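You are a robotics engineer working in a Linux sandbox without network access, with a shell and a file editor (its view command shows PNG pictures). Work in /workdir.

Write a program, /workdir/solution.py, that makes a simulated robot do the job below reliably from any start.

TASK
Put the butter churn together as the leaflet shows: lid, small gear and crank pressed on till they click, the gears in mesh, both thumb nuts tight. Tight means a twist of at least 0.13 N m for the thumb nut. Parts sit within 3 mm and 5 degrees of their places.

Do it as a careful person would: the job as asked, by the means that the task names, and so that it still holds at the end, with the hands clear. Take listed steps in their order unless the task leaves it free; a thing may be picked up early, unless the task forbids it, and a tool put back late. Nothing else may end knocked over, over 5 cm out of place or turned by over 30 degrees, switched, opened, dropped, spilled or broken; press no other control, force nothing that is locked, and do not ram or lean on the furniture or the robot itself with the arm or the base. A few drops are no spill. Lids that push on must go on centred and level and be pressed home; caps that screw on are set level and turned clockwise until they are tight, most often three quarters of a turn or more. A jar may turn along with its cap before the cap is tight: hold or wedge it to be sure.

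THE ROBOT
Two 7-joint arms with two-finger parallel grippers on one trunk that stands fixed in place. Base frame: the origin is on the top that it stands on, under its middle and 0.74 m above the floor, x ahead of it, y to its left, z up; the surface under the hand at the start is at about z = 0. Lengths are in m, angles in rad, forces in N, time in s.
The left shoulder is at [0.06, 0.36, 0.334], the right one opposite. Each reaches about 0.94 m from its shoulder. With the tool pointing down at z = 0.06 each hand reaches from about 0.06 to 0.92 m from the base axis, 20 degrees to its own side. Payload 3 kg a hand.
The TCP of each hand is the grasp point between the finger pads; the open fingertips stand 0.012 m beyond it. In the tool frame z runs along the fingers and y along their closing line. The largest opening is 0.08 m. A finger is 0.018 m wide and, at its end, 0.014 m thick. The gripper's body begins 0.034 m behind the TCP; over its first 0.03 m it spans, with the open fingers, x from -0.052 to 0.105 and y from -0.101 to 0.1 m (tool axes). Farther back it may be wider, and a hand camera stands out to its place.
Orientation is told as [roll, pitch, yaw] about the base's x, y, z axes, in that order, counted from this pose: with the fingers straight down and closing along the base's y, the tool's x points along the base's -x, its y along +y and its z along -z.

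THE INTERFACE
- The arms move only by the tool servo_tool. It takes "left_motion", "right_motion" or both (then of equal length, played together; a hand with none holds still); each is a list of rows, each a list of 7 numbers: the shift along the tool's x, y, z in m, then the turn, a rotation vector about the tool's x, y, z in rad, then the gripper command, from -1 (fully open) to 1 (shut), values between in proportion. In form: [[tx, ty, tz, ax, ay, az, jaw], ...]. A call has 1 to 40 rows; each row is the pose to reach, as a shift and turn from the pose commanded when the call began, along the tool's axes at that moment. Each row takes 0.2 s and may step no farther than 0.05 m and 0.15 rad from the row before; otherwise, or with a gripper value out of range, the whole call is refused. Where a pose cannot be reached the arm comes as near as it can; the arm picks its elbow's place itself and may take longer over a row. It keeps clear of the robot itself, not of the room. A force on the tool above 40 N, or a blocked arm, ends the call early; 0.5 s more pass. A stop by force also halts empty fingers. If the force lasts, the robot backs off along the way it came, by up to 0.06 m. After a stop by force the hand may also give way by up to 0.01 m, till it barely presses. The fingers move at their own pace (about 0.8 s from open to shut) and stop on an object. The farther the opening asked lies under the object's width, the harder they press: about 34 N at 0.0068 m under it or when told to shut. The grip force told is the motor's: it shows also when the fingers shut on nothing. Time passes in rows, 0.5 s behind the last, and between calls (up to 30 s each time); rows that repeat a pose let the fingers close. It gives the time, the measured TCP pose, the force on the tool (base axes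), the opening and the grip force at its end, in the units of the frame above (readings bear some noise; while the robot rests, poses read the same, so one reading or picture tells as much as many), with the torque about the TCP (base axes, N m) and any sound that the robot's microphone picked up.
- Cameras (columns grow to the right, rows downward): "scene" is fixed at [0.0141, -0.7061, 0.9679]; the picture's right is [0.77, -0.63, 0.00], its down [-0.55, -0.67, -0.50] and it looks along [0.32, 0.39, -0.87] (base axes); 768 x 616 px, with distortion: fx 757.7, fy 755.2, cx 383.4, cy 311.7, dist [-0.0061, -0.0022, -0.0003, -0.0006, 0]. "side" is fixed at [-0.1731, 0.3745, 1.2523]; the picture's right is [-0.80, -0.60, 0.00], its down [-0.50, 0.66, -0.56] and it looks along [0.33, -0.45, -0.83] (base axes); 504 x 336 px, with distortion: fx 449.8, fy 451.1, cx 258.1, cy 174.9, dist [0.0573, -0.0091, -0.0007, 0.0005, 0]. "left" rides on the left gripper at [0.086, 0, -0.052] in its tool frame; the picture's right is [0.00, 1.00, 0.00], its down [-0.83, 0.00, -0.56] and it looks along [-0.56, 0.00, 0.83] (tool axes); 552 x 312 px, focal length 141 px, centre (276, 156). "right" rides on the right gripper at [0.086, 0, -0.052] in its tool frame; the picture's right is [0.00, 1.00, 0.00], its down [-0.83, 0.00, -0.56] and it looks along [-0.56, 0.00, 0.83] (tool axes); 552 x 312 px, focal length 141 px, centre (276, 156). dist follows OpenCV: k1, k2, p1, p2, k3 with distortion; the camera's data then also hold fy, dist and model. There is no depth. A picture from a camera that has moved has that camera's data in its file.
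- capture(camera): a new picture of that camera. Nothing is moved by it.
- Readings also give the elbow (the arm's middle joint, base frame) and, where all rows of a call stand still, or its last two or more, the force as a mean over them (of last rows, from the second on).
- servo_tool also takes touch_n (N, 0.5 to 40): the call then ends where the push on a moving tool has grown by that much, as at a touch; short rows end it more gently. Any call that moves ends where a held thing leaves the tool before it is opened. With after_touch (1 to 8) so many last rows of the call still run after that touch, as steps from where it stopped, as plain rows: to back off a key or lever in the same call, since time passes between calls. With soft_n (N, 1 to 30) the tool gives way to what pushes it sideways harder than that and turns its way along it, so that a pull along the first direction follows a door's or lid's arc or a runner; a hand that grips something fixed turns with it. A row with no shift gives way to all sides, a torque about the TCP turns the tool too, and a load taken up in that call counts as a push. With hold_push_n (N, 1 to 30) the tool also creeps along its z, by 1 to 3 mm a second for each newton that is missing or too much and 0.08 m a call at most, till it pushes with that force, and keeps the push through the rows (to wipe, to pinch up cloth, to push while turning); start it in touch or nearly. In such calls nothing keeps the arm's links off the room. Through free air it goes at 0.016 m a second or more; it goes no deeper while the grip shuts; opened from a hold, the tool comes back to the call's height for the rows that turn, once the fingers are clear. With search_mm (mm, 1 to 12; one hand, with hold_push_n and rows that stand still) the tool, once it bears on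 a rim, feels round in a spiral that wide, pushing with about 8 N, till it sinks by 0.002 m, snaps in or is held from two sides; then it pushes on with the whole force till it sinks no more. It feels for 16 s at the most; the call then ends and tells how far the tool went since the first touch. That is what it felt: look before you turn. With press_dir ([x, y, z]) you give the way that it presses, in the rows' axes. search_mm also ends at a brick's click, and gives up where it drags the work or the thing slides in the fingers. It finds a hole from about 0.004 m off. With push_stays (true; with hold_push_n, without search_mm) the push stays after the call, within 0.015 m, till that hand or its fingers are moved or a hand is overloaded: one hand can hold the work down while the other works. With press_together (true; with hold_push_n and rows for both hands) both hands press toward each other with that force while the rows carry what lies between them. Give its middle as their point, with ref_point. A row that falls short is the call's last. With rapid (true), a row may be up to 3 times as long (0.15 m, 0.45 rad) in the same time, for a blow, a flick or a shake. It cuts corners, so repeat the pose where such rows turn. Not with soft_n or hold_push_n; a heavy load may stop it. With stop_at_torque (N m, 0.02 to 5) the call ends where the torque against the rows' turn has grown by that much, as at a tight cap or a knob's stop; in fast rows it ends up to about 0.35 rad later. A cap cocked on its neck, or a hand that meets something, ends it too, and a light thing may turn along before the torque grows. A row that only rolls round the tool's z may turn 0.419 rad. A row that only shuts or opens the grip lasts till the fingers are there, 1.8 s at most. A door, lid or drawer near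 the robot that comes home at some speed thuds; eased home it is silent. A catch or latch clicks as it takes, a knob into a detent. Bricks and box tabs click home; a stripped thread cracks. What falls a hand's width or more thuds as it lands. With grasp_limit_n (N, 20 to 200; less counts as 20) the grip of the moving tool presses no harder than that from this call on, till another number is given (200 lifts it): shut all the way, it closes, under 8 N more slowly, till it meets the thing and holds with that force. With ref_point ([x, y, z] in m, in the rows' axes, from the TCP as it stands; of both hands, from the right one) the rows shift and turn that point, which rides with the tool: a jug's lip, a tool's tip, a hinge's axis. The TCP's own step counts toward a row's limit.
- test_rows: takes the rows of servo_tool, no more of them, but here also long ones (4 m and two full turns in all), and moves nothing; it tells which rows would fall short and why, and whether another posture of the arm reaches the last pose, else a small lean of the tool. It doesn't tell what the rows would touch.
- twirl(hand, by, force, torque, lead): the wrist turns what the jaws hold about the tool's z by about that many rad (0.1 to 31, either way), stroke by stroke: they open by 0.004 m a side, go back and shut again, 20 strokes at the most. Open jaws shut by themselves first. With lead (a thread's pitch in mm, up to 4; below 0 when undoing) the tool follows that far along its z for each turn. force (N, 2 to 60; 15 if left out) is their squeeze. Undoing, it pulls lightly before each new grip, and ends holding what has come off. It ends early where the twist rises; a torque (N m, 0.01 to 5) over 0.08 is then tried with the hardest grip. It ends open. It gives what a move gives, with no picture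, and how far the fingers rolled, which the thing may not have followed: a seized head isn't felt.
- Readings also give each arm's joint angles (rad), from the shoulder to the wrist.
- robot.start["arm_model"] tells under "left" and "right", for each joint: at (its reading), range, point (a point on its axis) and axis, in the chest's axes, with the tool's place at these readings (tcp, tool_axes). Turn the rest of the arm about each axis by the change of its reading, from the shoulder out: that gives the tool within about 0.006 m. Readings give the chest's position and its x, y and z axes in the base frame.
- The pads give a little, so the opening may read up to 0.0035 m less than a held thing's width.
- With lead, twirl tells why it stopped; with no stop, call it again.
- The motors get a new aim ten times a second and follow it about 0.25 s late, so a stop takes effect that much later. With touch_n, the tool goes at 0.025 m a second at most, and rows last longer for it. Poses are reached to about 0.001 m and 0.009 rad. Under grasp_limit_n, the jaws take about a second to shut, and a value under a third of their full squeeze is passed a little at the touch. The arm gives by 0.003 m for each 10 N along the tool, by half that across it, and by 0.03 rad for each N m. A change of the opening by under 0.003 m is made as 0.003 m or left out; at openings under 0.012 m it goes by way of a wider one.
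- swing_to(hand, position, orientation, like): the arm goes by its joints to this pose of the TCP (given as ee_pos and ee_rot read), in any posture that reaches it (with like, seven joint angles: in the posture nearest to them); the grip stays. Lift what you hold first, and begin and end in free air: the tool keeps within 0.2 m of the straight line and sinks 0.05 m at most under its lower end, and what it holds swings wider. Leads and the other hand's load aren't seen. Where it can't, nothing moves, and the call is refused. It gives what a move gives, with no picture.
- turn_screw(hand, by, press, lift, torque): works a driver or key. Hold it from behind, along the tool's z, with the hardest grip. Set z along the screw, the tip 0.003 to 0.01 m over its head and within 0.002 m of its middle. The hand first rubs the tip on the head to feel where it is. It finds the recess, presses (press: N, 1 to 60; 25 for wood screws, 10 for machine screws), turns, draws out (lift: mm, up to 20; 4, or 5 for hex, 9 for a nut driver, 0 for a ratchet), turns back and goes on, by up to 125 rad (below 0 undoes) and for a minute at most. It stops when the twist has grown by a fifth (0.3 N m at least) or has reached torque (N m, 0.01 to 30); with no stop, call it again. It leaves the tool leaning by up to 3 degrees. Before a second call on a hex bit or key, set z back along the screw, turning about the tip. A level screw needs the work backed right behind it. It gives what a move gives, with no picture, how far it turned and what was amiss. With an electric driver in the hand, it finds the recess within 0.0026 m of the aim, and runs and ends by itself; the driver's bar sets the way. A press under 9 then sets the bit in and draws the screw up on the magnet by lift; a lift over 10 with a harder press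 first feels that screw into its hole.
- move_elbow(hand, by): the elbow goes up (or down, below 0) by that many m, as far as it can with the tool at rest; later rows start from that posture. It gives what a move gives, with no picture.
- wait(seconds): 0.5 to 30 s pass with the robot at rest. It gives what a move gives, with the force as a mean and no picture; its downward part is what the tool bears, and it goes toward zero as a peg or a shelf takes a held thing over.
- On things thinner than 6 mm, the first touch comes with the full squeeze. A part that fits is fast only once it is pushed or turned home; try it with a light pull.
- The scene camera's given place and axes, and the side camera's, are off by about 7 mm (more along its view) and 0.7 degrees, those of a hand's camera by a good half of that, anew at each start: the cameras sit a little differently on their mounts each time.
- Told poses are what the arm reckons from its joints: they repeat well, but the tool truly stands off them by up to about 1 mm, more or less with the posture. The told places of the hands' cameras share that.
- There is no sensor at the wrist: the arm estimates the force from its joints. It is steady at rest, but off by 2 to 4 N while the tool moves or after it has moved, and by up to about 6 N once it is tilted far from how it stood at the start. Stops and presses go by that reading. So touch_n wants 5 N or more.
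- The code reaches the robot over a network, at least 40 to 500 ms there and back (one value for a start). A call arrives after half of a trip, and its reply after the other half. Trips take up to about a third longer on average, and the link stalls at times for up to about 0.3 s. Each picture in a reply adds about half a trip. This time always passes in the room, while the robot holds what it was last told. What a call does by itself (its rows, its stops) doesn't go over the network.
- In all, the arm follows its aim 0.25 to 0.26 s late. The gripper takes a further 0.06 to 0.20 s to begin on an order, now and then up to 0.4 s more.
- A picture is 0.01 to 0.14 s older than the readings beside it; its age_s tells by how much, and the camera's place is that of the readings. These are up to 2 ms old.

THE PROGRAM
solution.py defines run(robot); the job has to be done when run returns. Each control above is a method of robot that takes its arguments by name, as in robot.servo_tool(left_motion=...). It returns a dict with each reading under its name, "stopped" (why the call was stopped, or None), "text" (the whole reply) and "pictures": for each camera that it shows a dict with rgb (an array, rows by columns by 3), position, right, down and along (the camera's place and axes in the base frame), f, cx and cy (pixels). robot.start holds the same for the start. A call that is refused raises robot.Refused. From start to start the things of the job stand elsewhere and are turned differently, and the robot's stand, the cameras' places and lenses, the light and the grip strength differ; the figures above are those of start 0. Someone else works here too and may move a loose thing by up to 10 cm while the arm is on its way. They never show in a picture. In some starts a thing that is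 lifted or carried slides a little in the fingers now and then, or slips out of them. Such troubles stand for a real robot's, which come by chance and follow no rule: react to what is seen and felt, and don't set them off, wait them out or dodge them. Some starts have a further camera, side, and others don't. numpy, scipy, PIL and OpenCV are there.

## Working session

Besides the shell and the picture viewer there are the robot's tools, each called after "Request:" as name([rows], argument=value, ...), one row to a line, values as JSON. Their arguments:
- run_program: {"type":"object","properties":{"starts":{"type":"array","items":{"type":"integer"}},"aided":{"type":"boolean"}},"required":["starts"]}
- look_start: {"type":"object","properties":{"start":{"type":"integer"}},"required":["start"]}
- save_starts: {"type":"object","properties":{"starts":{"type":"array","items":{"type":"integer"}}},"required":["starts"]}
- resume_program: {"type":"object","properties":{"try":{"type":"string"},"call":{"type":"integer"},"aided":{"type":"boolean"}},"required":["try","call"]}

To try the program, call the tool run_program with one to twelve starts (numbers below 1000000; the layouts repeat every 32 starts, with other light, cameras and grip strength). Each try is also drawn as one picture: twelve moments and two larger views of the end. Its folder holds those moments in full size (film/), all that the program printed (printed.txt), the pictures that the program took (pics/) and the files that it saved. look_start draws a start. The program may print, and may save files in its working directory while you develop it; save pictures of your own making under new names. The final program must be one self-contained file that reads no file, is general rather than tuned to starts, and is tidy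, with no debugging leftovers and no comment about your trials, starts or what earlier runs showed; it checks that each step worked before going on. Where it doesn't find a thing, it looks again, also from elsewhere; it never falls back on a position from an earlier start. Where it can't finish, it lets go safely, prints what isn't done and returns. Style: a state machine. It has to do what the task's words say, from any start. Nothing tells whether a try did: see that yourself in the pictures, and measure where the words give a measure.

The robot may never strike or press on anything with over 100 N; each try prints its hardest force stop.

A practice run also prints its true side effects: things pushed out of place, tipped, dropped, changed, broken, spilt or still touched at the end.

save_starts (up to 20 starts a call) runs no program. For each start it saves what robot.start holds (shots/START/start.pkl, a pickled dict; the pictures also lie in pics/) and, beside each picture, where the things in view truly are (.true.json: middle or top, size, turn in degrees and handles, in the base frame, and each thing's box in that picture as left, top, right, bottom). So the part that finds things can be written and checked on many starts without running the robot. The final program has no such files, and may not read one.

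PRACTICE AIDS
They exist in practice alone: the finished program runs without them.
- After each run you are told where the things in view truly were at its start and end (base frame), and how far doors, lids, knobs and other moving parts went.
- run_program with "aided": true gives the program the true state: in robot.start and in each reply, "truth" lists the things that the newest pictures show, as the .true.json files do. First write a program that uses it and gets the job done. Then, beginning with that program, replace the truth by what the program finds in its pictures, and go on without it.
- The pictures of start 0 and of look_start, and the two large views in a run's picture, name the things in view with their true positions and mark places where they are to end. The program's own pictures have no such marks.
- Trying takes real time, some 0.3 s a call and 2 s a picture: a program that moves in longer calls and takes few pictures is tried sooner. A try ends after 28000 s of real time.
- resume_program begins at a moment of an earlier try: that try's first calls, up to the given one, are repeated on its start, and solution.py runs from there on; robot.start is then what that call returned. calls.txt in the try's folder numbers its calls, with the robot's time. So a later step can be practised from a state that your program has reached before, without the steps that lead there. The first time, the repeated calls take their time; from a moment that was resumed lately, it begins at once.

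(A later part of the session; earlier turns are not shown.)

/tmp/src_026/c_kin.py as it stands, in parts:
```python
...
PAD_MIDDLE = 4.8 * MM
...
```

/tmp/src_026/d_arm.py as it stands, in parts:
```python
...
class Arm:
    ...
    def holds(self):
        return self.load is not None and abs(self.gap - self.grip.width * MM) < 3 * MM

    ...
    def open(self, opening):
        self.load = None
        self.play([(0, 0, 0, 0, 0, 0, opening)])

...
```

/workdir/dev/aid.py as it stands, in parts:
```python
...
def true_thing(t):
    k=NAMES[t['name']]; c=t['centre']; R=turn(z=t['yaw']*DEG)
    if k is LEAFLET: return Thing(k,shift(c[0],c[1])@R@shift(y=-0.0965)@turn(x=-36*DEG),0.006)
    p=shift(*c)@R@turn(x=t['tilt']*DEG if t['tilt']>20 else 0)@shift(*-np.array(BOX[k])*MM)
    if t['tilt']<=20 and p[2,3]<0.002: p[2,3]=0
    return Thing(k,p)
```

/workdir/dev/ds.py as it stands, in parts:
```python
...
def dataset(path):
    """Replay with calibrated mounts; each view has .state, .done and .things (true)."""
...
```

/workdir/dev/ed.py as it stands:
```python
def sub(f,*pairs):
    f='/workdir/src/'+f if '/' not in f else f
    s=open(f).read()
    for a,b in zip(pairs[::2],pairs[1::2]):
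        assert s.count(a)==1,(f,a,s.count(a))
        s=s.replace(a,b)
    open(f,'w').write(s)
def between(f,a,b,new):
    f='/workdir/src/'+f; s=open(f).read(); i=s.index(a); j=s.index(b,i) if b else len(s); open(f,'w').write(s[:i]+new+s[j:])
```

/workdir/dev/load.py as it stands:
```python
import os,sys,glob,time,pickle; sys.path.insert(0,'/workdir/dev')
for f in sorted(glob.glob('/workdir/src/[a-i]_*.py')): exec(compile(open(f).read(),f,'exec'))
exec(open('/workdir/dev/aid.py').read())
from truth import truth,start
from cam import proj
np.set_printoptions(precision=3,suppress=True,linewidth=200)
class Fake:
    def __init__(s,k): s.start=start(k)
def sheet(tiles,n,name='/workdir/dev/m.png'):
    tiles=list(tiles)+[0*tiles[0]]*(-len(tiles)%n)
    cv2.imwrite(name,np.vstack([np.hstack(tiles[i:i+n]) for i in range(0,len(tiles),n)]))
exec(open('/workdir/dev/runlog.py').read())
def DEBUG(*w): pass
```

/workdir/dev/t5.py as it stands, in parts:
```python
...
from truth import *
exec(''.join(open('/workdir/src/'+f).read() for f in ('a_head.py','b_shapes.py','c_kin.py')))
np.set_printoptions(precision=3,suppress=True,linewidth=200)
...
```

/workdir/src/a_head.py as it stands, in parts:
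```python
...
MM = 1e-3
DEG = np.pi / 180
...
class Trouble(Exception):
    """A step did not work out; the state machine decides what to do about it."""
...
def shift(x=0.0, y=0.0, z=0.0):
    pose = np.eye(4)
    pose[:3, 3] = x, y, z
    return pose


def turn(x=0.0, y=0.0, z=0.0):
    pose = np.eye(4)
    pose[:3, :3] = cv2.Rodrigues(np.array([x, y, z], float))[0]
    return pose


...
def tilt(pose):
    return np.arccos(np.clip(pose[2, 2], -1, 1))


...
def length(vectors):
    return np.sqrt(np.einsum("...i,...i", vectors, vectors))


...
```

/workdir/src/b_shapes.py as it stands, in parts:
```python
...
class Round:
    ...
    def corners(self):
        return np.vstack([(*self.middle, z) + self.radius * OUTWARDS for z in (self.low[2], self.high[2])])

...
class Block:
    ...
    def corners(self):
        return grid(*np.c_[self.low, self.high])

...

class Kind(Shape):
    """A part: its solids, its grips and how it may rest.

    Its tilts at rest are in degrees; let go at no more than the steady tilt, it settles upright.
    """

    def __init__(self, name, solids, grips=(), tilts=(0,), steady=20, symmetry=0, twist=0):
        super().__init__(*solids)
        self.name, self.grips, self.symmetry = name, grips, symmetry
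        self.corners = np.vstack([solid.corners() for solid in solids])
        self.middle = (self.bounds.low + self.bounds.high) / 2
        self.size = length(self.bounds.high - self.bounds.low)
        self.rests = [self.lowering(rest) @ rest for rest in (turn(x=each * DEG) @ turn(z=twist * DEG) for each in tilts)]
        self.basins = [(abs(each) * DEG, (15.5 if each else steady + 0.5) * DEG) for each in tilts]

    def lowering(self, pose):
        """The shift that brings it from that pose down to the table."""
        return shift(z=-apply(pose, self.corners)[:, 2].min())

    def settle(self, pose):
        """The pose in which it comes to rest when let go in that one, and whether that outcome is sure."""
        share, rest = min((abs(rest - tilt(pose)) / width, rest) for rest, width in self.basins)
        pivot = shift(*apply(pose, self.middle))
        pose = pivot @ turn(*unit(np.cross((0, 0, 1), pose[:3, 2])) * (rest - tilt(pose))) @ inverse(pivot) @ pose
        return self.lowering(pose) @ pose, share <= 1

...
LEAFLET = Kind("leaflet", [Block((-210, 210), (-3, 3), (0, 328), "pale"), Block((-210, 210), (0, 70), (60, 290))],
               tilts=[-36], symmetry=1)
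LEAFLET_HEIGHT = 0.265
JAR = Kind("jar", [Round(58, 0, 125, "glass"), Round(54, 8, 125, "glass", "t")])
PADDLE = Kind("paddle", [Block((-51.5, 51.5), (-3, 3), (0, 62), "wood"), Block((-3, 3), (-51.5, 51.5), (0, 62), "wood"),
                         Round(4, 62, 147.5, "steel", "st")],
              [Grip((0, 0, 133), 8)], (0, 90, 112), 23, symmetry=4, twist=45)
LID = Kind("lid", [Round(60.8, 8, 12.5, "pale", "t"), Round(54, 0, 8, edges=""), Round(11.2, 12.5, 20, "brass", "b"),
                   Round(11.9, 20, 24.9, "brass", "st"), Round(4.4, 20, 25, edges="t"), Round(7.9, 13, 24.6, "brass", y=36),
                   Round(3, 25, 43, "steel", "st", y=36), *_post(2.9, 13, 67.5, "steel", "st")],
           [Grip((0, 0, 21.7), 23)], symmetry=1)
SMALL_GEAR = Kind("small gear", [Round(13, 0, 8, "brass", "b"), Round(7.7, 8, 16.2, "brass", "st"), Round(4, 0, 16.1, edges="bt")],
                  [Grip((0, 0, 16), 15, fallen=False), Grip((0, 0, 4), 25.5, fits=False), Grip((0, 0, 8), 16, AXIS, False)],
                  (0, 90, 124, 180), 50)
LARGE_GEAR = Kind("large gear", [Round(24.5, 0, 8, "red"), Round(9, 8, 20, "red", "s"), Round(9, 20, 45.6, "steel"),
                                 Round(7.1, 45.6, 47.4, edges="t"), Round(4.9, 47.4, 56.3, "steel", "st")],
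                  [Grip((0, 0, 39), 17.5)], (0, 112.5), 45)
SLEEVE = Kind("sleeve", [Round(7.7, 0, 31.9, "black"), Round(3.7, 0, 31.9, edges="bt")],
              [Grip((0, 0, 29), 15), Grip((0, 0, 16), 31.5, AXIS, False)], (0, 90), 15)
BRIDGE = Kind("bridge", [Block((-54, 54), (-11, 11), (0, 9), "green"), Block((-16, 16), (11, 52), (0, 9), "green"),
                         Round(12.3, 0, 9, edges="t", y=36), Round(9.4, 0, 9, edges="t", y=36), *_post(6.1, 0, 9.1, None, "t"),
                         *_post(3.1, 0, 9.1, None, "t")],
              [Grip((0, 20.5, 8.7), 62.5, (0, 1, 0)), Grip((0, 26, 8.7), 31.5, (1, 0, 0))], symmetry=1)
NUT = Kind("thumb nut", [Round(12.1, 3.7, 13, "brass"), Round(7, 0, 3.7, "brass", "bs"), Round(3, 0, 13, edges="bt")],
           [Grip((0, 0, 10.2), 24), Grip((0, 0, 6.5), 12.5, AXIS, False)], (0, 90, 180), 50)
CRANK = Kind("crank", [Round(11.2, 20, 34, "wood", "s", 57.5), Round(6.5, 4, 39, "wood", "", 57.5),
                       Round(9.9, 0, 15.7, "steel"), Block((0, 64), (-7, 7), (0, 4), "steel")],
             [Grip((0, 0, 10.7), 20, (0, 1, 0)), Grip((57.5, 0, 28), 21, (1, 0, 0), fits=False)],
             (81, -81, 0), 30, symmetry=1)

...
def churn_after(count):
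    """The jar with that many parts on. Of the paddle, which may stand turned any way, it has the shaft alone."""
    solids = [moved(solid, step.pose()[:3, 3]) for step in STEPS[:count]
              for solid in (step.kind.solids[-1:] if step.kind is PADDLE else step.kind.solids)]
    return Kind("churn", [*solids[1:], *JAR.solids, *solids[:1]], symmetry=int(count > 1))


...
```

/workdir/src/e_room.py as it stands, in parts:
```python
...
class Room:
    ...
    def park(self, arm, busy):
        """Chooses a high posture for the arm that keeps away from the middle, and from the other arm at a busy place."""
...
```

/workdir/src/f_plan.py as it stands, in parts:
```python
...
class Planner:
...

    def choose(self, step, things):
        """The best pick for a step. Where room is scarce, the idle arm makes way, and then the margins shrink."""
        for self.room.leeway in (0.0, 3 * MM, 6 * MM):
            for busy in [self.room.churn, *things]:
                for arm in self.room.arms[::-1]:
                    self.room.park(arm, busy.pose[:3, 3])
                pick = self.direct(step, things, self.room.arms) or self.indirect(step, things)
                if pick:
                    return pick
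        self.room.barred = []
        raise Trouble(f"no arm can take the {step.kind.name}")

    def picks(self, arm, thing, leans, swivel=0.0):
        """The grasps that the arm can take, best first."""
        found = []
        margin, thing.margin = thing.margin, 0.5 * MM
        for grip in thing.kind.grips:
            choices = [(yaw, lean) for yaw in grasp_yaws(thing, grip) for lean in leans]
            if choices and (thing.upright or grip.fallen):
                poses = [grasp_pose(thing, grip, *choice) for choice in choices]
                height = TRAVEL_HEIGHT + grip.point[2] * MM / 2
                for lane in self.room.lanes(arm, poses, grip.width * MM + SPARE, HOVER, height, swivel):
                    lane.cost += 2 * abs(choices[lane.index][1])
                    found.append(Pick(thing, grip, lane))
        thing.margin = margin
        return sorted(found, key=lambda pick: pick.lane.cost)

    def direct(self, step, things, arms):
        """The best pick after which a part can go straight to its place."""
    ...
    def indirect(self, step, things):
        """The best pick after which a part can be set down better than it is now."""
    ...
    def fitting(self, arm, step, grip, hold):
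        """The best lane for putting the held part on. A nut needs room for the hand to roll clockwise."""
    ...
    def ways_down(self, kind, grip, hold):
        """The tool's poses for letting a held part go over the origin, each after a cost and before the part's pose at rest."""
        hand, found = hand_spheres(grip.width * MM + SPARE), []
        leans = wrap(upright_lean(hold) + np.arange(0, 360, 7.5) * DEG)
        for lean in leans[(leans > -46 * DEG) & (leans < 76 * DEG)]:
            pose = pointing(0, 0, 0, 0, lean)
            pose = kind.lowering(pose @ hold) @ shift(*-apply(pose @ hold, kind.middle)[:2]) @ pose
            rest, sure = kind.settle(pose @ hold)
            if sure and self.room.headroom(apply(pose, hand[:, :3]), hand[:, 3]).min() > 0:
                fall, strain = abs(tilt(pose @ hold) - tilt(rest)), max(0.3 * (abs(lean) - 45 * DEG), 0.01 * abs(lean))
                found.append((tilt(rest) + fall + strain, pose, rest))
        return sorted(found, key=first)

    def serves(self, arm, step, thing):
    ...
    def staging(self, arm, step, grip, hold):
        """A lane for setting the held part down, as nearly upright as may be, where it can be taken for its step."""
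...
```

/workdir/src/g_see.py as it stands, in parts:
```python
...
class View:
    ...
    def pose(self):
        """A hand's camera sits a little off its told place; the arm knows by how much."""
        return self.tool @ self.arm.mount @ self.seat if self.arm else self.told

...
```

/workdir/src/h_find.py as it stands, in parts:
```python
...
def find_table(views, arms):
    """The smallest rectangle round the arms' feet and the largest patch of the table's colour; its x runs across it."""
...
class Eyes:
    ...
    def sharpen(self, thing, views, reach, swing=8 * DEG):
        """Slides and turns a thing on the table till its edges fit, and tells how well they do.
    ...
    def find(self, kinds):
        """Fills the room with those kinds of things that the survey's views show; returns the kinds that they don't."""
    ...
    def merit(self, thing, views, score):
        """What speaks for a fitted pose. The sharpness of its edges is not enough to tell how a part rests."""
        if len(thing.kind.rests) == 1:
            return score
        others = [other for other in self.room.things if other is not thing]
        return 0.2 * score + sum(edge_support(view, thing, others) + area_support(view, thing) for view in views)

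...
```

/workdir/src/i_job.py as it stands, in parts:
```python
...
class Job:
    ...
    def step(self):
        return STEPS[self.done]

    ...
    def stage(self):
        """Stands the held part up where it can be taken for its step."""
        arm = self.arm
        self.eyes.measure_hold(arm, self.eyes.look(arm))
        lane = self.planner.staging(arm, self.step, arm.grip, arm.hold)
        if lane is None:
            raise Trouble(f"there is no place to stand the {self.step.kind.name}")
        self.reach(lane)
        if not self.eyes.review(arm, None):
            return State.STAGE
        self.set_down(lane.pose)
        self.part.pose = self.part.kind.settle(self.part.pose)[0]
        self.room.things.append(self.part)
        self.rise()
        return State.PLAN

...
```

```bash
cd /workdir; cat dev/t16.py; tail -25 dev/sim.py; ls runs | grep -E "^0(1[89]|2)" | tr '\n' ' '
```

```text
exec(open('/workdir/dev/ds.py').read())
job=Job(Tape('runs/021_start60')); job.start(); job.survey()
print([(t.kind.name,t.pose[:2,3].round(3).tolist()) for t in job.room.things])
tiles=[v.rgb[...,::-1] for v in job.eyes.views]; sheet(tiles[:9],3)
    def capture(s,camera):
        a=s.A[camera]; C=a.pose@s.seat[camera]; p=dict(s.start['pictures'][camera]); o=C[:3,3]; s.t+=0.3
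        p.update(position=o,right=C[:3,0],down=C[:3,1],along=C[:3,2])
        px=grid(np.arange(312)+.5,np.arange(552)+.5)[:,::-1]; rays=unit(np.c_[(px-(p['cx'],p['cy']))/p['f'],np.ones(len(px))]@C[:3,:3].T)
        im=np.where(np.isfinite(s.table.kind.hit(s.table.pose,o,rays))[:,None],(110,135,160),(150,100,60)).astype(float); best=np.full(len(px),np.inf); glass=[]
        for th in s.T:
            oo=apply(inverse(th.pose),o); rr=rays@th.pose[:3,:3]; e,l=_slab(oo,rr,th.kind.bounds.low,th.kind.bounds.high); idx=np.flatnonzero(e.max(1)<=l.min(1))
            for j,so in enumerate(th.kind.solids):
                d=so.hit(oo,rr[idx])-(1e-5 if so.colour is None else 0)
                if so.colour=='glass': glass.append((idx,d)); continue
                k=d<best[idx]; top=(oo+rr[idx[k]]*d[k,None])[:,2]>so.high[2]-1e-4; best[idx[k]]=d[k]
                im[idx[k]]=np.where(top,1,0.7 if th.kind is not LEAFLET else 1)[:,None]*(1-0.2*(j%3))*RGB[so.colour]*(0.3 if so.colour is None else 1)
        for idx,d in glass: im[idx[d<best[idx]]]*=(0.9,0.955,0.9)
        p['rgb']=np.uint8(np.clip(cv2.GaussianBlur(im.reshape(312,552,3),(0,0),0.6),0,255)); s.n+=1; s.last=p['rgb']
        return {'pictures':{camera:p}}
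Eyes.calibrate=lambda *a,**k:None
if __name__=='__main__':
  for k in map(int,sys.argv[1].split(',')):
    rb=Sim(k,eval(sys.argv[2]) if len(sys.argv)>2 else ()); t0=time.time(); print(k,end=': ')
    Eyes.SEEN=0.4; Eyes.UPRIGHT=float(os.environ.get("U",1.2))
    def DEBUG(*w):
        if os.environ.get('V') and (w[0] in os.environ['V'].split(',') or os.environ['V']=='1'): print(round(time.time()-t0),' '.join(show.fmt(x) for x in w if not isinstance(x,View)),end='; ',flush=True)
    try: run(rb)
    finally: cv2.imwrite('/workdir/dev/m.png',rb.last[...,::-1])
    print(f'   calls {rb.n} sim {rb.t:.0f} cpu {time.time()-t0:.0f}',flush=True)
018_start33 018_start38 018_start39 018_start44 019_start32 019_start34 019_start41 019_start45 019_start47 019_start53 019_start57 019_start58 020_start37 020_start51 020_start60 021_start37 021_start51 021_start60 022_start32 022_start35 022_start37 022_start40 022_start51 022_start60 023_start64 023_start66 023_start67 023_start68 023_start69 023_start70 023_start71 023_start73 023_start74 023_start75 023_start77 023_start78 024_start102 024_start105 024_start108 024_start90 024_start93 024_start97 025_start102 026_start103 026_start107 026_start109 026_start111 026_start117 026_start140 027_start132 027_start144 027_start148 027_start155 027_start156 027_start159 
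```

```bash
cd /workdir; export OMP_NUM_THREADS=1; cat > dev/svtest.py <<'E'
exec(open('/workdir/dev/ds.py').read())
paths=sorted(sum([glob.glob('runs/'+p+'*') for p in sys.argv[1].split(',')],[]))[int(sys.argv[2])::2]
for path in paths:
    R=dataset(path); n1=[e[0] for e in R.log if e[1]=='note' and e[3][1]=='state' and e[3][2]=='PLAN'][:1]
    if not n1: continue
    V=[v for v in R.views if v.n<=n1[0]]; E=R.eyes; E.views=V; R.room.table=find_table(E.first+V,R.arms); T={}
    for v in V:
        for t in v.truth or []: T[(t['name'],tuple(np.round(t['centre'],2)))]=true_thing(t)
    if not T: continue
    churn=churn_after(0); t0=time.time(); P={}
    def DEBUG(*w):
        if w[0]=='polish': P.setdefault(w[1],[]).append(eval(w[2]))
    missing=E.find([LEAFLET,PADDLE,LID,churn,LARGE_GEAR,BRIDGE,CRANK,SLEEVE,SLEEVE,NUT,NUT,SMALL_GEAR]); out=f'{path[5:8]}_{path[14:]} v{len(V)} {time.time()-t0:.0f}s {[k.name for k in missing] or ""}'
    for th in R.room.things:
        k=JAR if th.kind is churn else th.kind; c=[t for t in T.values() if t.kind is k]
        e=min([length((t.centre-th.centre)[:2]) for t in c],default=9)
        if k is not LEAFLET and (e>0.004 or not th.upright): out+=f' !{k.name} e{e*1e3:.0f} t{tilt(th.pose)/DEG:.0f}'
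        if k in (NUT,SMALL_GEAR):
            true=min([t for t in T.values() if t.kind in (NUT,SMALL_GEAR)],key=lambda t:length(t.centre-th.centre)).kind; m=[]; pose=th.pose
            for th.kind in (SMALL_GEAR,NUT):
                th.pose=shift(*pose[:2,3]); s=E.sharpen(th,V,4*MM); m.append((s,E.merit(th,V,s)))
            th.kind,th.pose=k,pose
            out+=f' {true.name[-4:]}({m[0][0]-m[1][0]:+.2f} {m[0][1]-m[1][1]:+.2f})'
    print(out,flush=True); del R,V,E
E
(timeout 570 python dev/svtest.py 019,023,024,026,027 0 > /tmp/s0.txt 2>&1 &); timeout 570 python dev/svtest.py 019,023,024,026,027 1; sleep 3; cat /tmp/s0.txt
```

```text
Traceback (most recent call last):
  File "/workdir/dev/svtest.py", line 4, in <module>
    R=dataset(path); n1=[e[0] for e in R.log if e[1]=='note' and e[3][1]=='state' and e[3][2]=='PLAN'][:1]
  File "<string>", line 8, in dataset
  File "/workdir/src/i_job.py", line 132, in survey
    missing = self.eyes.survey([LEAFLET] + sorted(wanted + [churn], key=order.index))
  File "/workdir/src/h_find.py", line 273, in survey
    self.tour(arm, enough)
    ~~~~~~~~~^^^^^^^^^^^^^
  File "/workdir/src/h_find.py", line 153, in tour
    room.travel(arm, postures[best])
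    ~~~~~~~~~~~^^^^^^^^^^^^^^^^^^^^^
  File "/workdir/src/e_room.py", line 174, in travel
    self.swing(arm, goal)
    ~~~~~~~~~~^^^^^^^^^^^
  File "/workdir/src/e_room.py", line 164, in swing
    arm.swing(posture)
    ~~~~~~~~~^^^^^^^^^
  File "/workdir/src/d_arm.py", line 109, in swing
    self.check(self.robot.swing_to(hand=self.name, position=pose[:3, 3].tolist(),
               ~~~~~~~~~~~~~~~~~~~^^^^^^^^^^^^^^^^^^^^^^^^^^^^^^^^^^^^^^^^^^^^^^^
  File "<string>", line 33, in call
EndTraceback (most recent call last):
  File "/workdir/dev/svtest.py", line 4, in <module>
    R=dataset(path); n1=[e[0] for e in R.log if e[1]=='note' and e[3][1]=='state' and e[3][2]=='PLAN'][:1]
  File "<string>", line 8, in dataset
  File "/workdir/src/i_job.py", line 132, in survey
    missing = self.eyes.survey([LEAFLET] + sorted(wanted + [churn], key=order.index))
  File "/workdir/src/h_find.py", line 273, in survey
    self.tour(arm, enough)
    ~~~~~~~~~^^^^^^^^^^^^^
  File "/workdir/src/h_find.py", line 153, in tour
    room.travel(arm, postures[best])
    ~~~~~~~~~~~^^^^^^^^^^^^^^^^^^^^^
  File "/workdir/src/e_room.py", line 174, in travel
    self.swing(arm, goal)
    ~~~~~~~~~~^^^^^^^^^^^
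  File "/workdir/src/e_room.py", line 164, in swing
    arm.swing(posture)
    ~~~~~~~~~^^^^^^^^^
  File "/workdir/src/d_arm.py", line 109, in swing
    self.check(self.robot.swing_to(hand=self.name, position=pose[:3, 3].tolist(),
               ~~~~~~~~~~~~~~~~~~~^^^^^^^^^^^^^^^^^^^^^^^^^^^^^^^^^^^^^^^^^^^^^^^
                                   orientation=angles.tolist(), like=goal.tolist()))
                                   ^^^^^^^^^^^^^^^^^^^^^^^^^^^^^^^^^^^^^^^^^^^^^^^^
  File "<string>", line 33, in call
End
```

```bash
cd /workdir; export OMP_NUM_THREADS=1; sed -i "s/    R=dataset(path); n1=/    try: R=dataset(path)\n    except End: continue\n    n1=/" dev/svtest.py
(timeout 570 python dev/svtest.py 022,023,024,026,027 0 > /tmp/s0.txt 2>&1 &); timeout 570 python dev/svtest.py 022,023,024,026,027 1; sleep 3; cat /tmp/s0.txt
```

```text
022_35 v11 37s  !crank e3 t81  nut(-0.43 -3.10) gear(+0.16 +0.25)  nut(-0.62 -4.42)
022_40 v10 32s  !crank e2 t81  nut(-0.32 -2.44)  nut(-0.24 -1.51) gear(+0.09 -0.16)
022_60 v9 30s  !crank e1 t81  nut(-0.64 -5.37)  nut(-0.47 -3.10) gear(+0.19 -0.28)
023_66 v10 33s  !crank e1 t81  nut(-0.56 -3.60) gear(+0.15 -0.20)  nut(-0.36 -2.17)
023_68 v10 28s  !crank e2 t81  nut(-0.64 -3.51)  nut(-0.44 -2.75) gear(+0.11 -0.30)
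023_70 v10 28s  !crank e2 t81  nut(-0.56 -3.40)  nut(-0.50 -2.36) gear(+0.09 -0.80)
023_73 v10 27s  !crank e1 t81  nut(-0.62 -4.03) gear(+0.07 -0.69)  nut(-0.42 -1.95)
023_75 v9 24s  !crank e3 t81  nut(-0.49 -3.22) gear(-0.02 -0.89)  nut(-0.43 -2.16)
023_78 v10 27s  !crank e2 t81  nut(-0.32 -1.90)  nut(-0.46 -3.01) gear(+0.04 -0.80)
024_105 v9 21s  !crank e0 t81  nut(-0.57 -3.39)  nut(-0.53 -2.86) gear(-0.01 -0.61)
024_90 v8 20s  !crank e1 t81 gear(+0.04 -0.66)  nut(-0.58 -3.39)  nut(-0.45 -1.91)
024_97 v11 33s  !crank e2 t81 gear(-0.02 -1.08)  nut(-0.61 -4.40)  nut(-0.39 -2.01)
026_107 v10 30s  !crank e1 t81  nut(-0.46 -3.22) gear(+0.02 -0.72)  nut(-0.42 -2.35)
026_111 v10 29s  !crank e1 t81  nut(-0.38 -1.94)  nut(-0.42 -2.37) gear(+0.00 -0.58)
026_140 v9 27s  !crank e1 t81  nut(-0.58 -3.49)  nut(-0.43 -2.36) gear(+0.04 -0.54)
027_144 v10 35s  !crank e2 t81  nut(-0.63 -4.30)  nut(-0.56 -4.01) gear(+0.18 -0.28)
027_155 v10 31s  !crank e1 t81  nut(-0.57 -3.22)  nut(-0.50 -3.26) gear(+0.16 -0.39)
022_32 v9 36s  !large gear e4 t0 !crank e3 t81  nut(-0.38 -1.83)  nut(-0.45 -2.15) gear(+0.12 -0.13)
022_37 v10 33s  !crank e1 t81 gear(+0.02 -0.81)  nut(-0.46 -1.88)  nut(-0.42 -2.77)
022_51 v9 32s  !crank e2 t81  nut(-0.31 -2.07) gear(+0.02 -0.45)  nut(-0.20 -1.16)
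023_67 v11 32s  !crank e1 t81 gear(+0.06 -0.30)  nut(-0.40 -2.70)  nut(-0.56 -4.80)
023_69 v9 25s  !crank e2 t81  nut(-0.37 -2.37) gear(+0.19 -0.42)  nut(-0.49 -2.47)
023_71 v8 24s  !crank e3 t81  nut(-0.52 -2.95) gear(+0.09 -0.39)  nut(-0.68 -2.86)
023_74 v9 27s  !crank e1 t81  nut(-0.58 -3.02)  nut(-0.49 -2.07) gear(+0.09 -0.36)
023_77 v8 22s  !crank e1 t81 gear(+0.01 -0.40)  nut(-0.57 -3.35)  nut(-0.69 -4.00)
024_102 v11 27s  !crank e1 t81  nut(-0.54 -3.53)  nut(-0.48 -2.72) gear(+0.04 -0.72)
024_108 v10 28s  !crank e2 t81  nut(-0.47 -3.30)  nut(-0.56 -3.40) gear(+0.02 -1.13)
024_93 v8 24s  !crank e1 t81  nut(-0.74 -4.62) gear(+0.19 -0.28)  nut(-0.54 -2.66)
026_103 v8 23s  !crank e1 t81  nut(-0.48 -2.82) gear(+0.15 -1.05)  nut(-0.64 -2.82)
026_109 v8 21s  !crank e4 t81  nut(-0.69 -3.48) gear(+0.20 +0.24) !thumb nut e4 t0  nut(-0.54 -2.51)
026_117 v10 30s  !crank e3 t81 gear(+0.05 -0.67)  nut(-0.30 -3.13)  nut(-0.35 -2.07)
027_132 v9 37s  !crank e1 t81  nut(-0.56 -2.56)  nut(-0.48 -2.78) gear(+0.21 +0.04)
027_148 v9 30s  !crank e1 t81  nut(-0.55 -4.61) gear(+0.21 -0.11)  nut(-0.62 -3.70)
027_156 v10 28s  !crank e1 t81  nut(-0.65 -4.04) gear(+0.06 -0.41)  nut(-0.53 -2.28)
```

```bash
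cd /workdir; export OMP_NUM_THREADS=1; python - <<'E'
exec(open('/workdir/dev/ed.py').read())
between('b_shapes.py','class Kind(Shape):','    def lowering','''class Kind(Shape):
    """A part: its solids, its grips and how it may rest.

    Each tilt at rest is given in degrees, between the least and the most tilt from which it surely settles so.
    """

    def __init__(self, name, solids, grips=(), tilts=((0, 0, 20),), symmetry=0, twist=0):
        super().__init__(*solids)
        self.name, self.grips, self.symmetry = name, grips, symmetry
        self.corners = np.vstack([solid.corners() for solid in solids])
        self.middle = (self.bounds.low + self.bounds.high) / 2
        self.size = length(self.bounds.high - self.bounds.low)
        self.basins = np.abs(tilts) * DEG
        rests = [turn(x=rest * DEG) @ turn(z=twist * DEG) for _, rest, _ in tilts]
        self.rests = [self.lowering(rest) @ rest for rest in rests]

''')
sub('b_shapes.py','''        share, rest = min((abs(rest - tilt(pose)) / width, rest) for rest, width in self.basins)
''','''        excess, rest = min((max(least - tilt(pose), tilt(pose) - most), rest) for least, rest, most in self.basins)
''','pose, share <= 1','pose, excess < 0.5 * DEG',
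'tilts=[-36], symmetry=1','tilts=[(-36, -36, -36)], symmetry=1',
'(0, 90, 112), 23, symmetry=4','[(0, 0, 23), (80, 90, 95), (105, 112, 120)], symmetry=4',
'(0, 90, 124, 180), 50)','[(0, 0, 50), (78, 90, 94), (116, 124, 140), (160, 180, 180)])',
'(0, 112.5), 45)','[(0, 0, 45), (95, 112.5, 125)])',
'(0, 90), 15)','[(0, 0, 15), (60, 90, 120)])',
'(0, 90, 180), 50)','[(0, 0, 50), (75, 90, 111), (135, 180, 180)])',
'(81, -81, 0), 30, symmetry=1)','[(66, 81, 96), (-66, -81, -96), (0, 0, 30)], symmetry=1)')
E
python dev/t36.py 027 "small gear" | cut -c1-250 | grep 156@; cat dev/plantest.py; cat dev/pt.sh
```

```text
156@27 0^ true0 take(l52 z24 g14.7 t0) h1.12,1.12/0 h1.23,1.24/82 down(l-30 z20 82>83 zc14 F0) => 90
156@252 124^ true126 take(l-15 z20 g25.5 t126) h0.68,0.79/126 h0.58,0.58/178 REC
156@343 124^ true126 take(l-15 z20 g24.6 t125) h0.92,0.93/125 h0.96,0.98/141 down(l41 z19 141>141 zc11 F2) => 127
156@504 124^ true125 take(l-15 z20 g24.2 t132) h0.95,1.01/132 h0.93,0.94/92 down(l41 z24 91>92 zc13 F3) => 93
156@482 124v true127 take(l0 z17 g24.9 t127) h0.7,0.78/127 h0.59,0.82/138-12 down(l34 z15 138>138 zc13 F-1) => 125
156@682 180v true180 take(l-30 z20 g26.0 t180) h1.36,1.57/180+4 LEFT REC
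156@123 90^ true90 take(l-0 z18 g25.3 t90) h0.45,0.67/90-3 h0.76,0.81/135 down(l40 z19 135>134 zc11 F1) => 126
156@527 90v true93 take(l-15 z20 g15.8 t90) REC
156@540 90v true93 take(l-15 z20 g15.8 t91) REC
156@650 90v true91 take(l-15 z20 g15.8 t90) REC
156@666 90v true90 take(l-15 z20 g15.8 t90) REC
import os,sys,glob,time,pickle; sys.path.insert(0,'/workdir/dev')
for f in ['a_head','b_shapes','c_kin','d_arm','e_room','f_plan']: exec(compile(open(f'/workdir/src/{f}.py').read(),f,'exec'))
exec(open('/workdir/dev/aid.py').read())
from truth import truth,start
class Fake:
    def __init__(s,k): s.start=start(k)
loose=lambda room,kind:[t for t in room.things if t.kind is kind]
def table_of(s):
    lf=[t for t in truth(s) if 'leaflet' in t['name']][0]
    return pickle.load(open('/workdir/dev/tables.pkl','rb'))[s]
def go(room,arm,q,state):
    other=room.arms[1-room.arms.index(arm)]
    n=0
    if np.abs(other.posture-other.parked).max()>1e-6:
        n+=len(room.route(other,other.parked)); other.posture=other.parked
    try: r=room.route(arm,q)
    except Trouble: print('noroute',arm.name,why(room,arm,arm.posture,arm.gap),why(room,arm,q,arm.gap),arm.posture.round(2),q.round(2)); raise
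    arm.trail+=[arm.posture]+r[:-1]; arm.posture=q; return len(r)
def why(room,arm,q,opening):
    c,r=arm.chain.spheres(q,hand_spheres(opening)); c=c[0]; other=room.arms[1-room.arms.index(arm)]; out=[]
    for k,(n,o) in enumerate(room.walls()): d=o-c@n-r; out.append((d.min(),f'wall{k}',d.argmin()))
    d=c[:,2]-r; out.append((d.min(),'floor',d.argmin()))
    for th,name in [(t,t.kind.name) for t in room.things]+list(zip(room.fixtures,('mast','pedL','pedR')))+[(other.body(other.parked,0.08),'other')]:
        d=th.kind.distance(th.pose,c)-r-th.margin
        if th.pose is arm.chain.foot: d[:15]=9
        out.append((d.min(),name,d.argmin()))
    return [(round(a*1e3,1),b,int(c)) for a,b,c in sorted(out)[:3]]
def diagnose(room,kind):
  for th in loose(room,kind):
    th.margin=0.0005
    for arm in room.arms:
      for grip in kind.grips:
        R=[]
        for yaw in grasp_yaws(th,grip):
            for lean in np.arange(-30,61,15)*DEG:
                T=grasp_pose(th,grip,yaw,lean)[None]; q,ok=arm.chain.solve(T,arm.chain.guess(T,0))
                if ok[0]: w=why(room,arm,q,grip.width*MM+SPARE); R.append((min(w[0][0],1),round(yaw/DEG),round(lean/DEG),round(float(arm.chain.slack(q)[0]),2),w))
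        R.sort(key=lambda r:-r[0]+abs(r[2])*1e-3); print(kind.name,th.pose[:3,3].round(3),arm.name,len(R))
        for r in R[:3]: print('   ',str(r[1:]).replace('np.float64',''))
def diagfit(room,P,step):
    th=Thing(step.kind,np.eye(4)); print('churn',room.churn.pose[:3,3].round(3))
    for arm in room.arms:
      for grip in step.kind.grips:
        if not grip.fits: continue
        R=[]
        for yaw in grasp_yaws(th,grip)[::12 if grip.across is None else 1]:
          for seat,_ in P.seats(step):
            for sw in (0,0.5,-0.5):
              W=[]
              for rise in (0,(step.entry-step.seat[2])*MM+LOOK_RISE):
                T=(shift(z=rise)@seat@grasp_pose(th,grip,yaw,0))[None]; q,ok=arm.chain.solve(T,arm.chain.guess(T,sw))
                W.append((why(room,arm,q,grip.width*MM+SPARE)[0] if ok[0] else (-999,'ik',0),round(float(arm.chain.slack(q)[0]),2)))
              R.append((min(W[0][0][0],W[1][0][0]),round(heading(T[0]@DOWN)/DEG),sw,W))
        R.sort(key=lambda r:-r[0]); print('fit',arm.name)
        for r in R[:4]: print('   ',str(r[1:]).replace('np.float64',''))
def disturb(room,step,rng):
    global out
    if rng.random()>0.5 and step.kind is not CRANK: return
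    th=loose(room,step.kind)[0]
    for _ in range(50):
        a=rng.uniform(0,7); rest=th.kind.rests[rng.integers(len(th.kind.rests))]
        pose=shift(*th.centre[:2]+rng.uniform(0,0.1)*np.array([np.cos(a),np.sin(a)]))@turn(z=rng.uniform(0,7))@shift(*-apply(rest,th.kind.middle)[:2])@rest
        pts=apply(pose,th.kind.corners)
        if all(o.kind.distance(o.pose,pts).min()>0.02 for o in room.things+room.fixtures if o is not th) and (np.abs(apply(inverse(room.table.pose),pts))[:,:2]<room.table.kind.bounds.high[:2]-0.03).all():
            th.pose=pose; out+=f'*{tilt(pose)/DEG:.0f}'; return
for s in map(int,sys.argv[1:]):
    t0=time.time(); rb=Fake(s); arms=[Arm(rb,n) for n in ('left','right')]; room=Room(arms); P=Planner(room)
    (cx,cy,yaw,hx,hy)=table_of(s)
    room.table=Thing(Shape(Block((-hx/MM,hx/MM),(-hy/MM,hy/MM),(-30,0))),shift(cx,cy)@turn(z=yaw))
    room.floor=0
    room.things=[true_thing(t) for t in truth(s)]
    for a in arms[::-1]:
        T=a.pose.copy(); T[2,3]=max(T[2,3],0.36); a.parked=a.posture=a.chain.solve(T[None],a.posture)[0][0]
    jar=loose(room,JAR)[0]
    for a in arms[::-1]:
        room.park(a,jar.pose[:3,3])
        try: room.route(a,a.parked)
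        except Trouble: print(s,'no parking',a.name,why(room,a,a.posture,0.08),a.parked)
        if os.environ.get('WHY'): print(a.name,'parks',a.parked.round(2))
        a.posture=a.parked
    room.churn=jar; jar.margin=0.002
    out=f'{s}: park {[a.chain.tool(a.parked)[0,:3,3].round(2).tolist() for a in arms]} '
    try:
        for step in STEPS:
            if os.environ.get('RND'): disturb(room,step,np.random.default_rng([s,int(os.environ['RND']),[x is step for x in STEPS].index(True)]))
            for k in range(6):
                pick=P.choose(step,loose(room,step.kind)); arm=pick.lane.arm; th=pick.thing; direct=pick.direct
                arm.gap=pick.grip.width*MM+SPARE
                try: n1=go(room,arm,pick.lane.posture,0)
                except Trouble: room.barred.append(pick.lane); out+='X '; continue
                room.things.remove(th); arm.load=th; arm.hold=pick.hold; arm.grip=pick.grip
                lane=(P.fitting if direct else P.staging)(arm,step,pick.grip,arm.hold); n2=go(room,arm,lane.posture,0); th.pose=lane.pose@arm.hold
                if direct:
                    if step.kind is LID: 
                        jar.pose=shift(*jar.pose[:3,3])@turn(z=heading(th.pose)); arm.pose=lane.pose; q=arm.posture; arm.posture=arm.chain.solve(lane.pose[None],q)[0][0]; lw=room.leeway; sl=P.way_out(arm); arm.posture=q; room.leeway=lw
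                        if sl is not None: jar.pose=sl@jar.pose; out+=f'SLIDE{(sl[:2,3]*1e3).round()} '
                    jar.kind=churn_after([x is step for x in STEPS].index(True)+1)
                else: tl=tilt(th.pose); th.pose=th.kind.settle(th.pose)[0]; room.things.append(th)
                arm.load=None; ln=lambda T:f'{np.degrees(np.arctan2(T[2,0],-T[2,2])):.0f}'
                out+=f"{step.kind.name[:3]}{arm.name[0].upper()}"+('' if direct else f"~({ln(pick.lane.pose)},{ln(lane.pose)}:{tl/DEG:.0f})")+(f'[{lane.sweep:.1f}]' if lane.sweep else '')+(f'<{n1},{n2}>' if n1+n2>3 else '')+(f'!{room.leeway*1e3:.0f}' if room.leeway else '')+' '
                if direct: break
            else: out+='LOOP '; break
    except Trouble as e:
        out+=f'FAIL {e} {[t.centre.round(3) for t in loose(room,step.kind)]}'
        if os.environ.get('WHY'): diagnose(room,step.kind) if os.environ['WHY']=='1' else diagfit(room,P,step)
    print(out,f'{time.time()-t0:.0f}s',flush=True)
export OMP_NUM_THREADS=1; cd /workdir
python dev/plantest.py $(seq 0 15) > /tmp/a.txt 2>&1 & python dev/plantest.py $(seq 16 31) > /tmp/b.txt 2>&1; wait; cat /tmp/a.txt /tmp/b.txt | sed 's/park.*\]\] //; s/np.float64//g'
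```

```bash
cd /workdir; export OMP_NUM_THREADS=1; python - <<'E'
exec(open('/workdir/dev/ed.py').read())
between('f_plan.py','    def choose(self','    def picks(','''    def margins(self):
        """Makes the room's margins ever smaller, for as long as no plan is found."""
        for self.room.leeway in (0.0, 3 * MM, 6 * MM):
            yield

    def choose(self, step, things):
        """The best pick for a step. Where room is scarce, the idle arm makes way, and then the margins shrink."""
        for _ in self.margins():
            for busy in [self.room.churn, *things]:
                for arm in self.room.arms[::-1]:
                    self.room.park(arm, busy.pose[:3, 3])
                pick = self.direct(step, things, self.room.arms) or self.indirect(step, things)
                if pick:
                    return pick
        self.room.barred = []
        raise Trouble(f"no arm can take the {step.kind.name}")

    def way_on(self, step, arm):
        """A lane for setting down the part that the arm now holds."""
        for _ in self.margins():
            lane = self.staging(arm, step, arm.grip, arm.hold)
            if lane:
                return lane
        raise Trouble(f"there is no place to stand the {step.kind.name}")

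''')
sub('f_plan.py','np.arange(0, 360, 7.5) * DEG)','np.arange(0, 360, 2.5) * DEG)',
'''        return sorted(found, key=first)
''','''        return sorted(found, key=first)[::3]
''')
sub('i_job.py','''        lane = self.planner.staging(arm, self.step, arm.grip, arm.hold)
        if lane is None:
            raise Trouble(f"there is no place to stand the {self.step.kind.name}")
''','''        lane = self.planner.way_on(self.step, arm)
''')
sub('/workdir/dev/plantest.py','''                lane=(P.fitting if direct else P.staging)(arm,step,pick.grip,arm.hold);''','''                if not direct:
                    g=np.random.default_rng([s,k]); arm.hold=shift(z=PAD_MIDDLE)@shift(*g.normal(size=3)*(1,0.2,0.7)*MM)@turn(*g.normal(size=3)*(0.5,2,1)*DEG)@shift(z=-PAD_MIDDLE)@arm.hold
                lane=P.fitting(arm,step,pick.grip,arm.hold) if direct else P.way_on(step,arm);''')
E
RND=2 timeout 575 bash dev/pt.sh | cut -c1-260
```

```text
0: *0padL lidL *90smaR~(-23,44:25) smaL larR~(-0,1:0) larL sleL sleL *0briR~(37,39:0) briL thuR~(-0,1:0) thuL[4.7] thuR~(-0,1:0) thuL[3.9] *81craR~(-30,52:0) craL  12s
noroute left [((11.4), 'other', 38), ((25.8), 'pedR', 74), ((80.7), 'churn', 23)] [((7.8), 'mast', 83), ((98.7), 'pedL', 16), ((119.5), 'wall0', 8)] [ 0.9   0.37  0.5   1.77 -0.2   1.06 -0.48] [ 2.43 -0.32  0.    2.66 -0.74  1.28 -0.75]
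noroute left [((11.4), 'other', 38), ((25.8), 'pedR', 74), ((80.7), 'churn', 23)] [((4.6), 'mast', 83), ((78.7), 'sleeve', 30), ((80.7), 'pedL', 16)] [ 0.9   0.37  0.5   1.77 -0.2   1.06 -0.48] [ 2.23 -0.01  0.    2.76 -0.84  0.71 -0.61]
noroute left [((11.4), 'other', 38), ((25.8), 'pedR', 74), ((80.7), 'churn', 23)] [((1.4), 'mast', 83), ((39.1), 'sleeve', 30), ((58.8), 'floor', 22)] [ 0.9   0.37  0.5   1.77 -0.2   1.06 -0.48] [ 2.13  0.11  0.    2.76 -0.92  0.5  -0.58]
noroute left [((11.4), 'other', 38), ((25.8), 'pedR', 74), ((80.7), 'churn', 23)] [((7.8), 'mast', 83), ((81.9), 'wall1', 11), ((105.0), 'pedL', 16)] [ 0.9   0.37  0.5   1.77 -0.2   1.06 -0.48] [ 1.82 -0.39  0.6   2.69 -0.57  1.15 -0.9 ]
noroute left [((11.4), 'other', 38), ((25.8), 'pedR', 74), ((80.7), 'churn', 23)] [((4.6), 'mast', 83), ((78.7), 'sleeve', 30), ((81.0), 'pedL', 16)] [ 0.9   0.37  0.5   1.77 -0.2   1.06 -0.48] [ 1.63 -0.02  0.6   2.76 -0.83  0.7  -0.61]
noroute right [((117.1), 'churn', 0), ((193.9), 'floor', 0), ((204.1), 'mast', 17)] [((2.0), 'mast', 14), ((87.1), 'churn', 0), ((122.9), 'other', 74)] [ 0.52 -0.66  0.    1.93  0.    1.87  0.  ] [ 2.69  0.36 -0.6   2.07 -0.25  1.43 -0.53]
1: *0padR~(-0,-2:1) padL lidL<3,1> smaL larL *0sleR~(15,13:1)<2,2> sleL *90X X X X X X LOOP  62s
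2: padL *0lidL *90smaL~(-0,45:90) smaL~(-30,41:18)<2,2> smaL larL sleL *0sleL briL~(-8,-11:1) briL thuR[5.2] thuR[5.2] *0craR~(-8,-11:1) craR  9s
3: *0padL lidL smaR *112FAIL no arm can take the large gear [array([ 0.226, -0.182,  0.015])] 5s
4: padL *0lidR smaR larL *0sleL sleL *0briR *90thuR[5.2] thuL~(45,-29:13)<2,3> thuL[5.0] *81craR~(-15,59:10) craR  6s
5: *0padL lidL smaR larR *90sleR *0sleL *0briL thuL[5.0] thuL~(30,28:0) thuL[5.0]<2,2> *81craL~(-8,59:13) craL  7s
6: padL lidL *0smaL *0larL *90sleL sleR~(15,13:90) sleR~(-23,62:8) sleR *0briR~(45,43:1) briL thuL~(37,35:1) thuL[5.0] *0thuR~(22,20:0) thuR[5.0] *81craR~(45,-36:3) craL  14s
7: *90padR~(45,-44:0) padL lidL smaL<2,2> larL~(-15,-14:0) larL *0sleL sleL~(-15,-14:0) sleL *0briR~(15,16:1) briL thuR~(7,8:1) thuL[5.0] thuR~(22,23:1) thuL[5.0] *81craR~(45,-35:0) craL  21s
8: *112FAIL no arm can take the paddle [array([ 0.384, -0.005,  0.031])] 2s
9: padL *0lidR smaL *0larL *0sleL *0sleL *0briL~(45,43:0) briL thuR[3.9] *0thuL~(45,43:0) X X X X X LOOP  52s
10: *0padL lidR~(-0,0:0) lidL smaL *112larR~(-30,70:13) larR sleL sleL *0briR~(-15,-15:0) briR *90thuR~(-0,0:0) thuL[3.9] thuR~(45,-27:18) thuL[3.9] *81craR~(45,46:80) craR~(-30,49:1) craR  12s
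11: padL lidR~(-0,1:0) lidL *180smaR~(-15,41:125) smaR~(-30,46:48) smaL larL sleL *0sleR~(-0,1:0) sleL *0briR~(-15,-14:0) briR thuR~(-0,1:0) thuL[3.9] thuR~(-15,-14:0) thuL[3.9] *81craR~(45,-35:0) craR  14s
12: *0padL *0SLIDE[-25.   7.] lidL smaL~(45,42:1) smaL larR *0sleR *90FAIL no arm can take the sleeve [array([0.485, 0.045, 0.008])] 11s
13: padL *0lidR~(-0,-3:0) lidL smaL larR~(7,5:0) larR sleL *90sleR~(45,-38:10) sleL briR *180thuR~(-0,-3:0) thuL[5.0] thuR~(45,-30:107) thuR~(45,-27:18) thuL[3.9] *0craR  19s
14: padL lidR smaR~(45,46:0) smaR *112larR~(45,-44:23) larR *90sleL *90sleL~(30,45:90) sleL~(37,36:90)<2,2> sleL~(37,34:90) sleL~(37,-38:15) sleL briR~(45,46:0) briR thuR[3.9] *0thuR[5.2] *81craL~(-23,57:3) craL  15s
15: padR *0lidL *0smaR~(-15,-16:0) smaR larR *0sleL *90sleL~(-23,61:5) sleL briL<2,2> thuR[5.2] thuL~(45,44:0)<2,2> thuL[5.2] *81craR~(45,-37:1) craR  12s
16: *0padL lidR smaL *112larR~(45,-44:28) larR *0sleL *0sleL briL *90thuR[5.2] thuR~(45,-29:20) thuR[5.2] *0craR  7s
17: padL lidR smaL *0larL *90sleL *90sleL~(45,-36:5) sleL *0briL~(-23,-19:1) briL thuR~(-23,-19:1) thuR[5.2] *90thuR~(45,-29:13) thuR[5.5] *81craR~(-23,57:5) craR  10s
18: *90padL~(-15,-19:90) padL~(-8,76:8) padL *0lidR~(-0,-4:1) lidL smaL~(7,3:0) smaL *0larL sleL *0sleR~(-15,-19:1) sleL briL~(-8,-12:1) briL *90thuR~(-0,-4:1) thuL[4.2] *180thuL~(45,-29:110) thuR~(-30,46:15) thuL[4.2] *81craR~(-30,47:0) craR  18s
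19: *0padR *0lidL *90smaR~(-30,41:18) smaR *112larL~(45,-44:25) larL sleL *90sleR~(37,36:90)<3,2> sleR~(-23,58:10) sleR *0briL thuL~(15,14:1) thuL[5.2] *180thuR~(45,-29:107) thuR~(30,-29:30) thuR[5.0] *81craR~(-30,50:1) craR  14s
20: padR lidR *180smaL~(-23,32:125) smaL~(7,41:90) smaL~(-30,44:15) smaL larL sleL *0sleR *0briL thuL[5.0] thuR[5.0] *0craR~(22,22:0) craR  14s
21: *0padR~(-0,0:1) padL *0lidL smaL *112larR~(22,-45:45) larL *90sleL<2,2> sleL~(15,44:90) sleR~(-23,61:8) sleL *0briL~(7,8:1) briL *90thuR~(-0,0:1) thuL[4.2] FAIL no arm can take the thumb nut [array([ 0.24 , -0.33 ,  0.012])] 20s
22: padL~(37,35:1) padL lidR *124smaR~(7,-27:92) smaR~(45,-25:23) smaR *112FAIL no arm can take the large gear [array([ 0.124, -0.24 ,  0.015])] 11s
23: *112padL~(7,29:90) padR~(22,-45:23) padR *0lidR~(-8,-8:1) lidR *124smaR~(-30,46:48) smaR *112larR~(-30,69:13) larR sleR *90sleR~(-23,59:8) sleR *0briL~(-8,-8:1) briL *180thuL~(7,7:1) thuL[5.0]<2,2> *90thuR~(45,-28:18) thuR[5.2] *0craL  13s
24: *0padL *0lidL *90smaL~(45,-27:18) smaL larL sleL *0sleL briL~(-15,-14:0) briL *0thuR[5.2] thuL~(45,46:0) thuL[3.9] *81craR~(45,-35:0) craR  9s
25: *0padL lidR~(-0,-0:1) lidL smaL *0larL sleL *90sleL~(45,-38:8) sleL briL thuR~(30,30:1) thuL[4.5] thuR~(37,37:0) thuL[4.7] *81craR~(-23,58:0)<2,2> craL  11s
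26: *112padR~(-15,74:20) padL<2,3> *0lidR~(-0,-3:1) lidL *0smaL larL *0sleR~(-0,-3:1) sleL *90sleL~(37,35:90) sleL~(45,-35:5) sleL briL *90thuR~(-0,-3:1) thuL[1.8] *90thuL~(-30,47:10) thuL[1.6] *81craR~(-0,61:18) craL  25s
27: *0padL lidR~(-0,-2:1) lidL *0smaL larL sleL *0sleL briR~(22,21:1) briL *90thuL~(22,21:1) thuL[5.0] *0thuR~(22,21:1) thuL[5.0] *81craR~(-23,57:0) craL  9s
28: *0padR~(-30,-31:1) padR lidL smaR larR sleL *90sleL~(-15,62:13) sleL briL thuL~(-23,-23:1) thuL[5.0] thuL~(37,37:0)<2,2> thuL[5.5]<4,1> *81craR~(45,-37:1) craR  10s
29: padL<2,2> *0lidL smaL larL sleL~(-8,-8:0) sleL<1,3> *90sleR~(15,15:90) sleR~(-23,58:8) sleL briL~(-8,-8:0) briL thuR~(-0,-0:0) thuL[2.4] thuL~(-8,-8:0) thuL[4.7] *81craR~(-30,51:0) craL  21s
30: padL lidL *124smaL~(-30,45:50) smaL *0larL *0sleL *0sleL briR~(-0,1:0) briL *90thuR~(-0,1:0) thuL[4.2] *0thuR~(-0,1:0) thuL[5.0] *81craR~(45,-35:1) craL  18s
31: *0padL *0lidR~(-0,-2:0) lidL smaL *0larL *0sleL sleL~(7,6:0) sleL *0briL~(7,6:0) briL *180thuR~(-0,-2:0) thuL[3.9] *0thuR~(15,13:0) thuL[4.2] *0craR  8s
```

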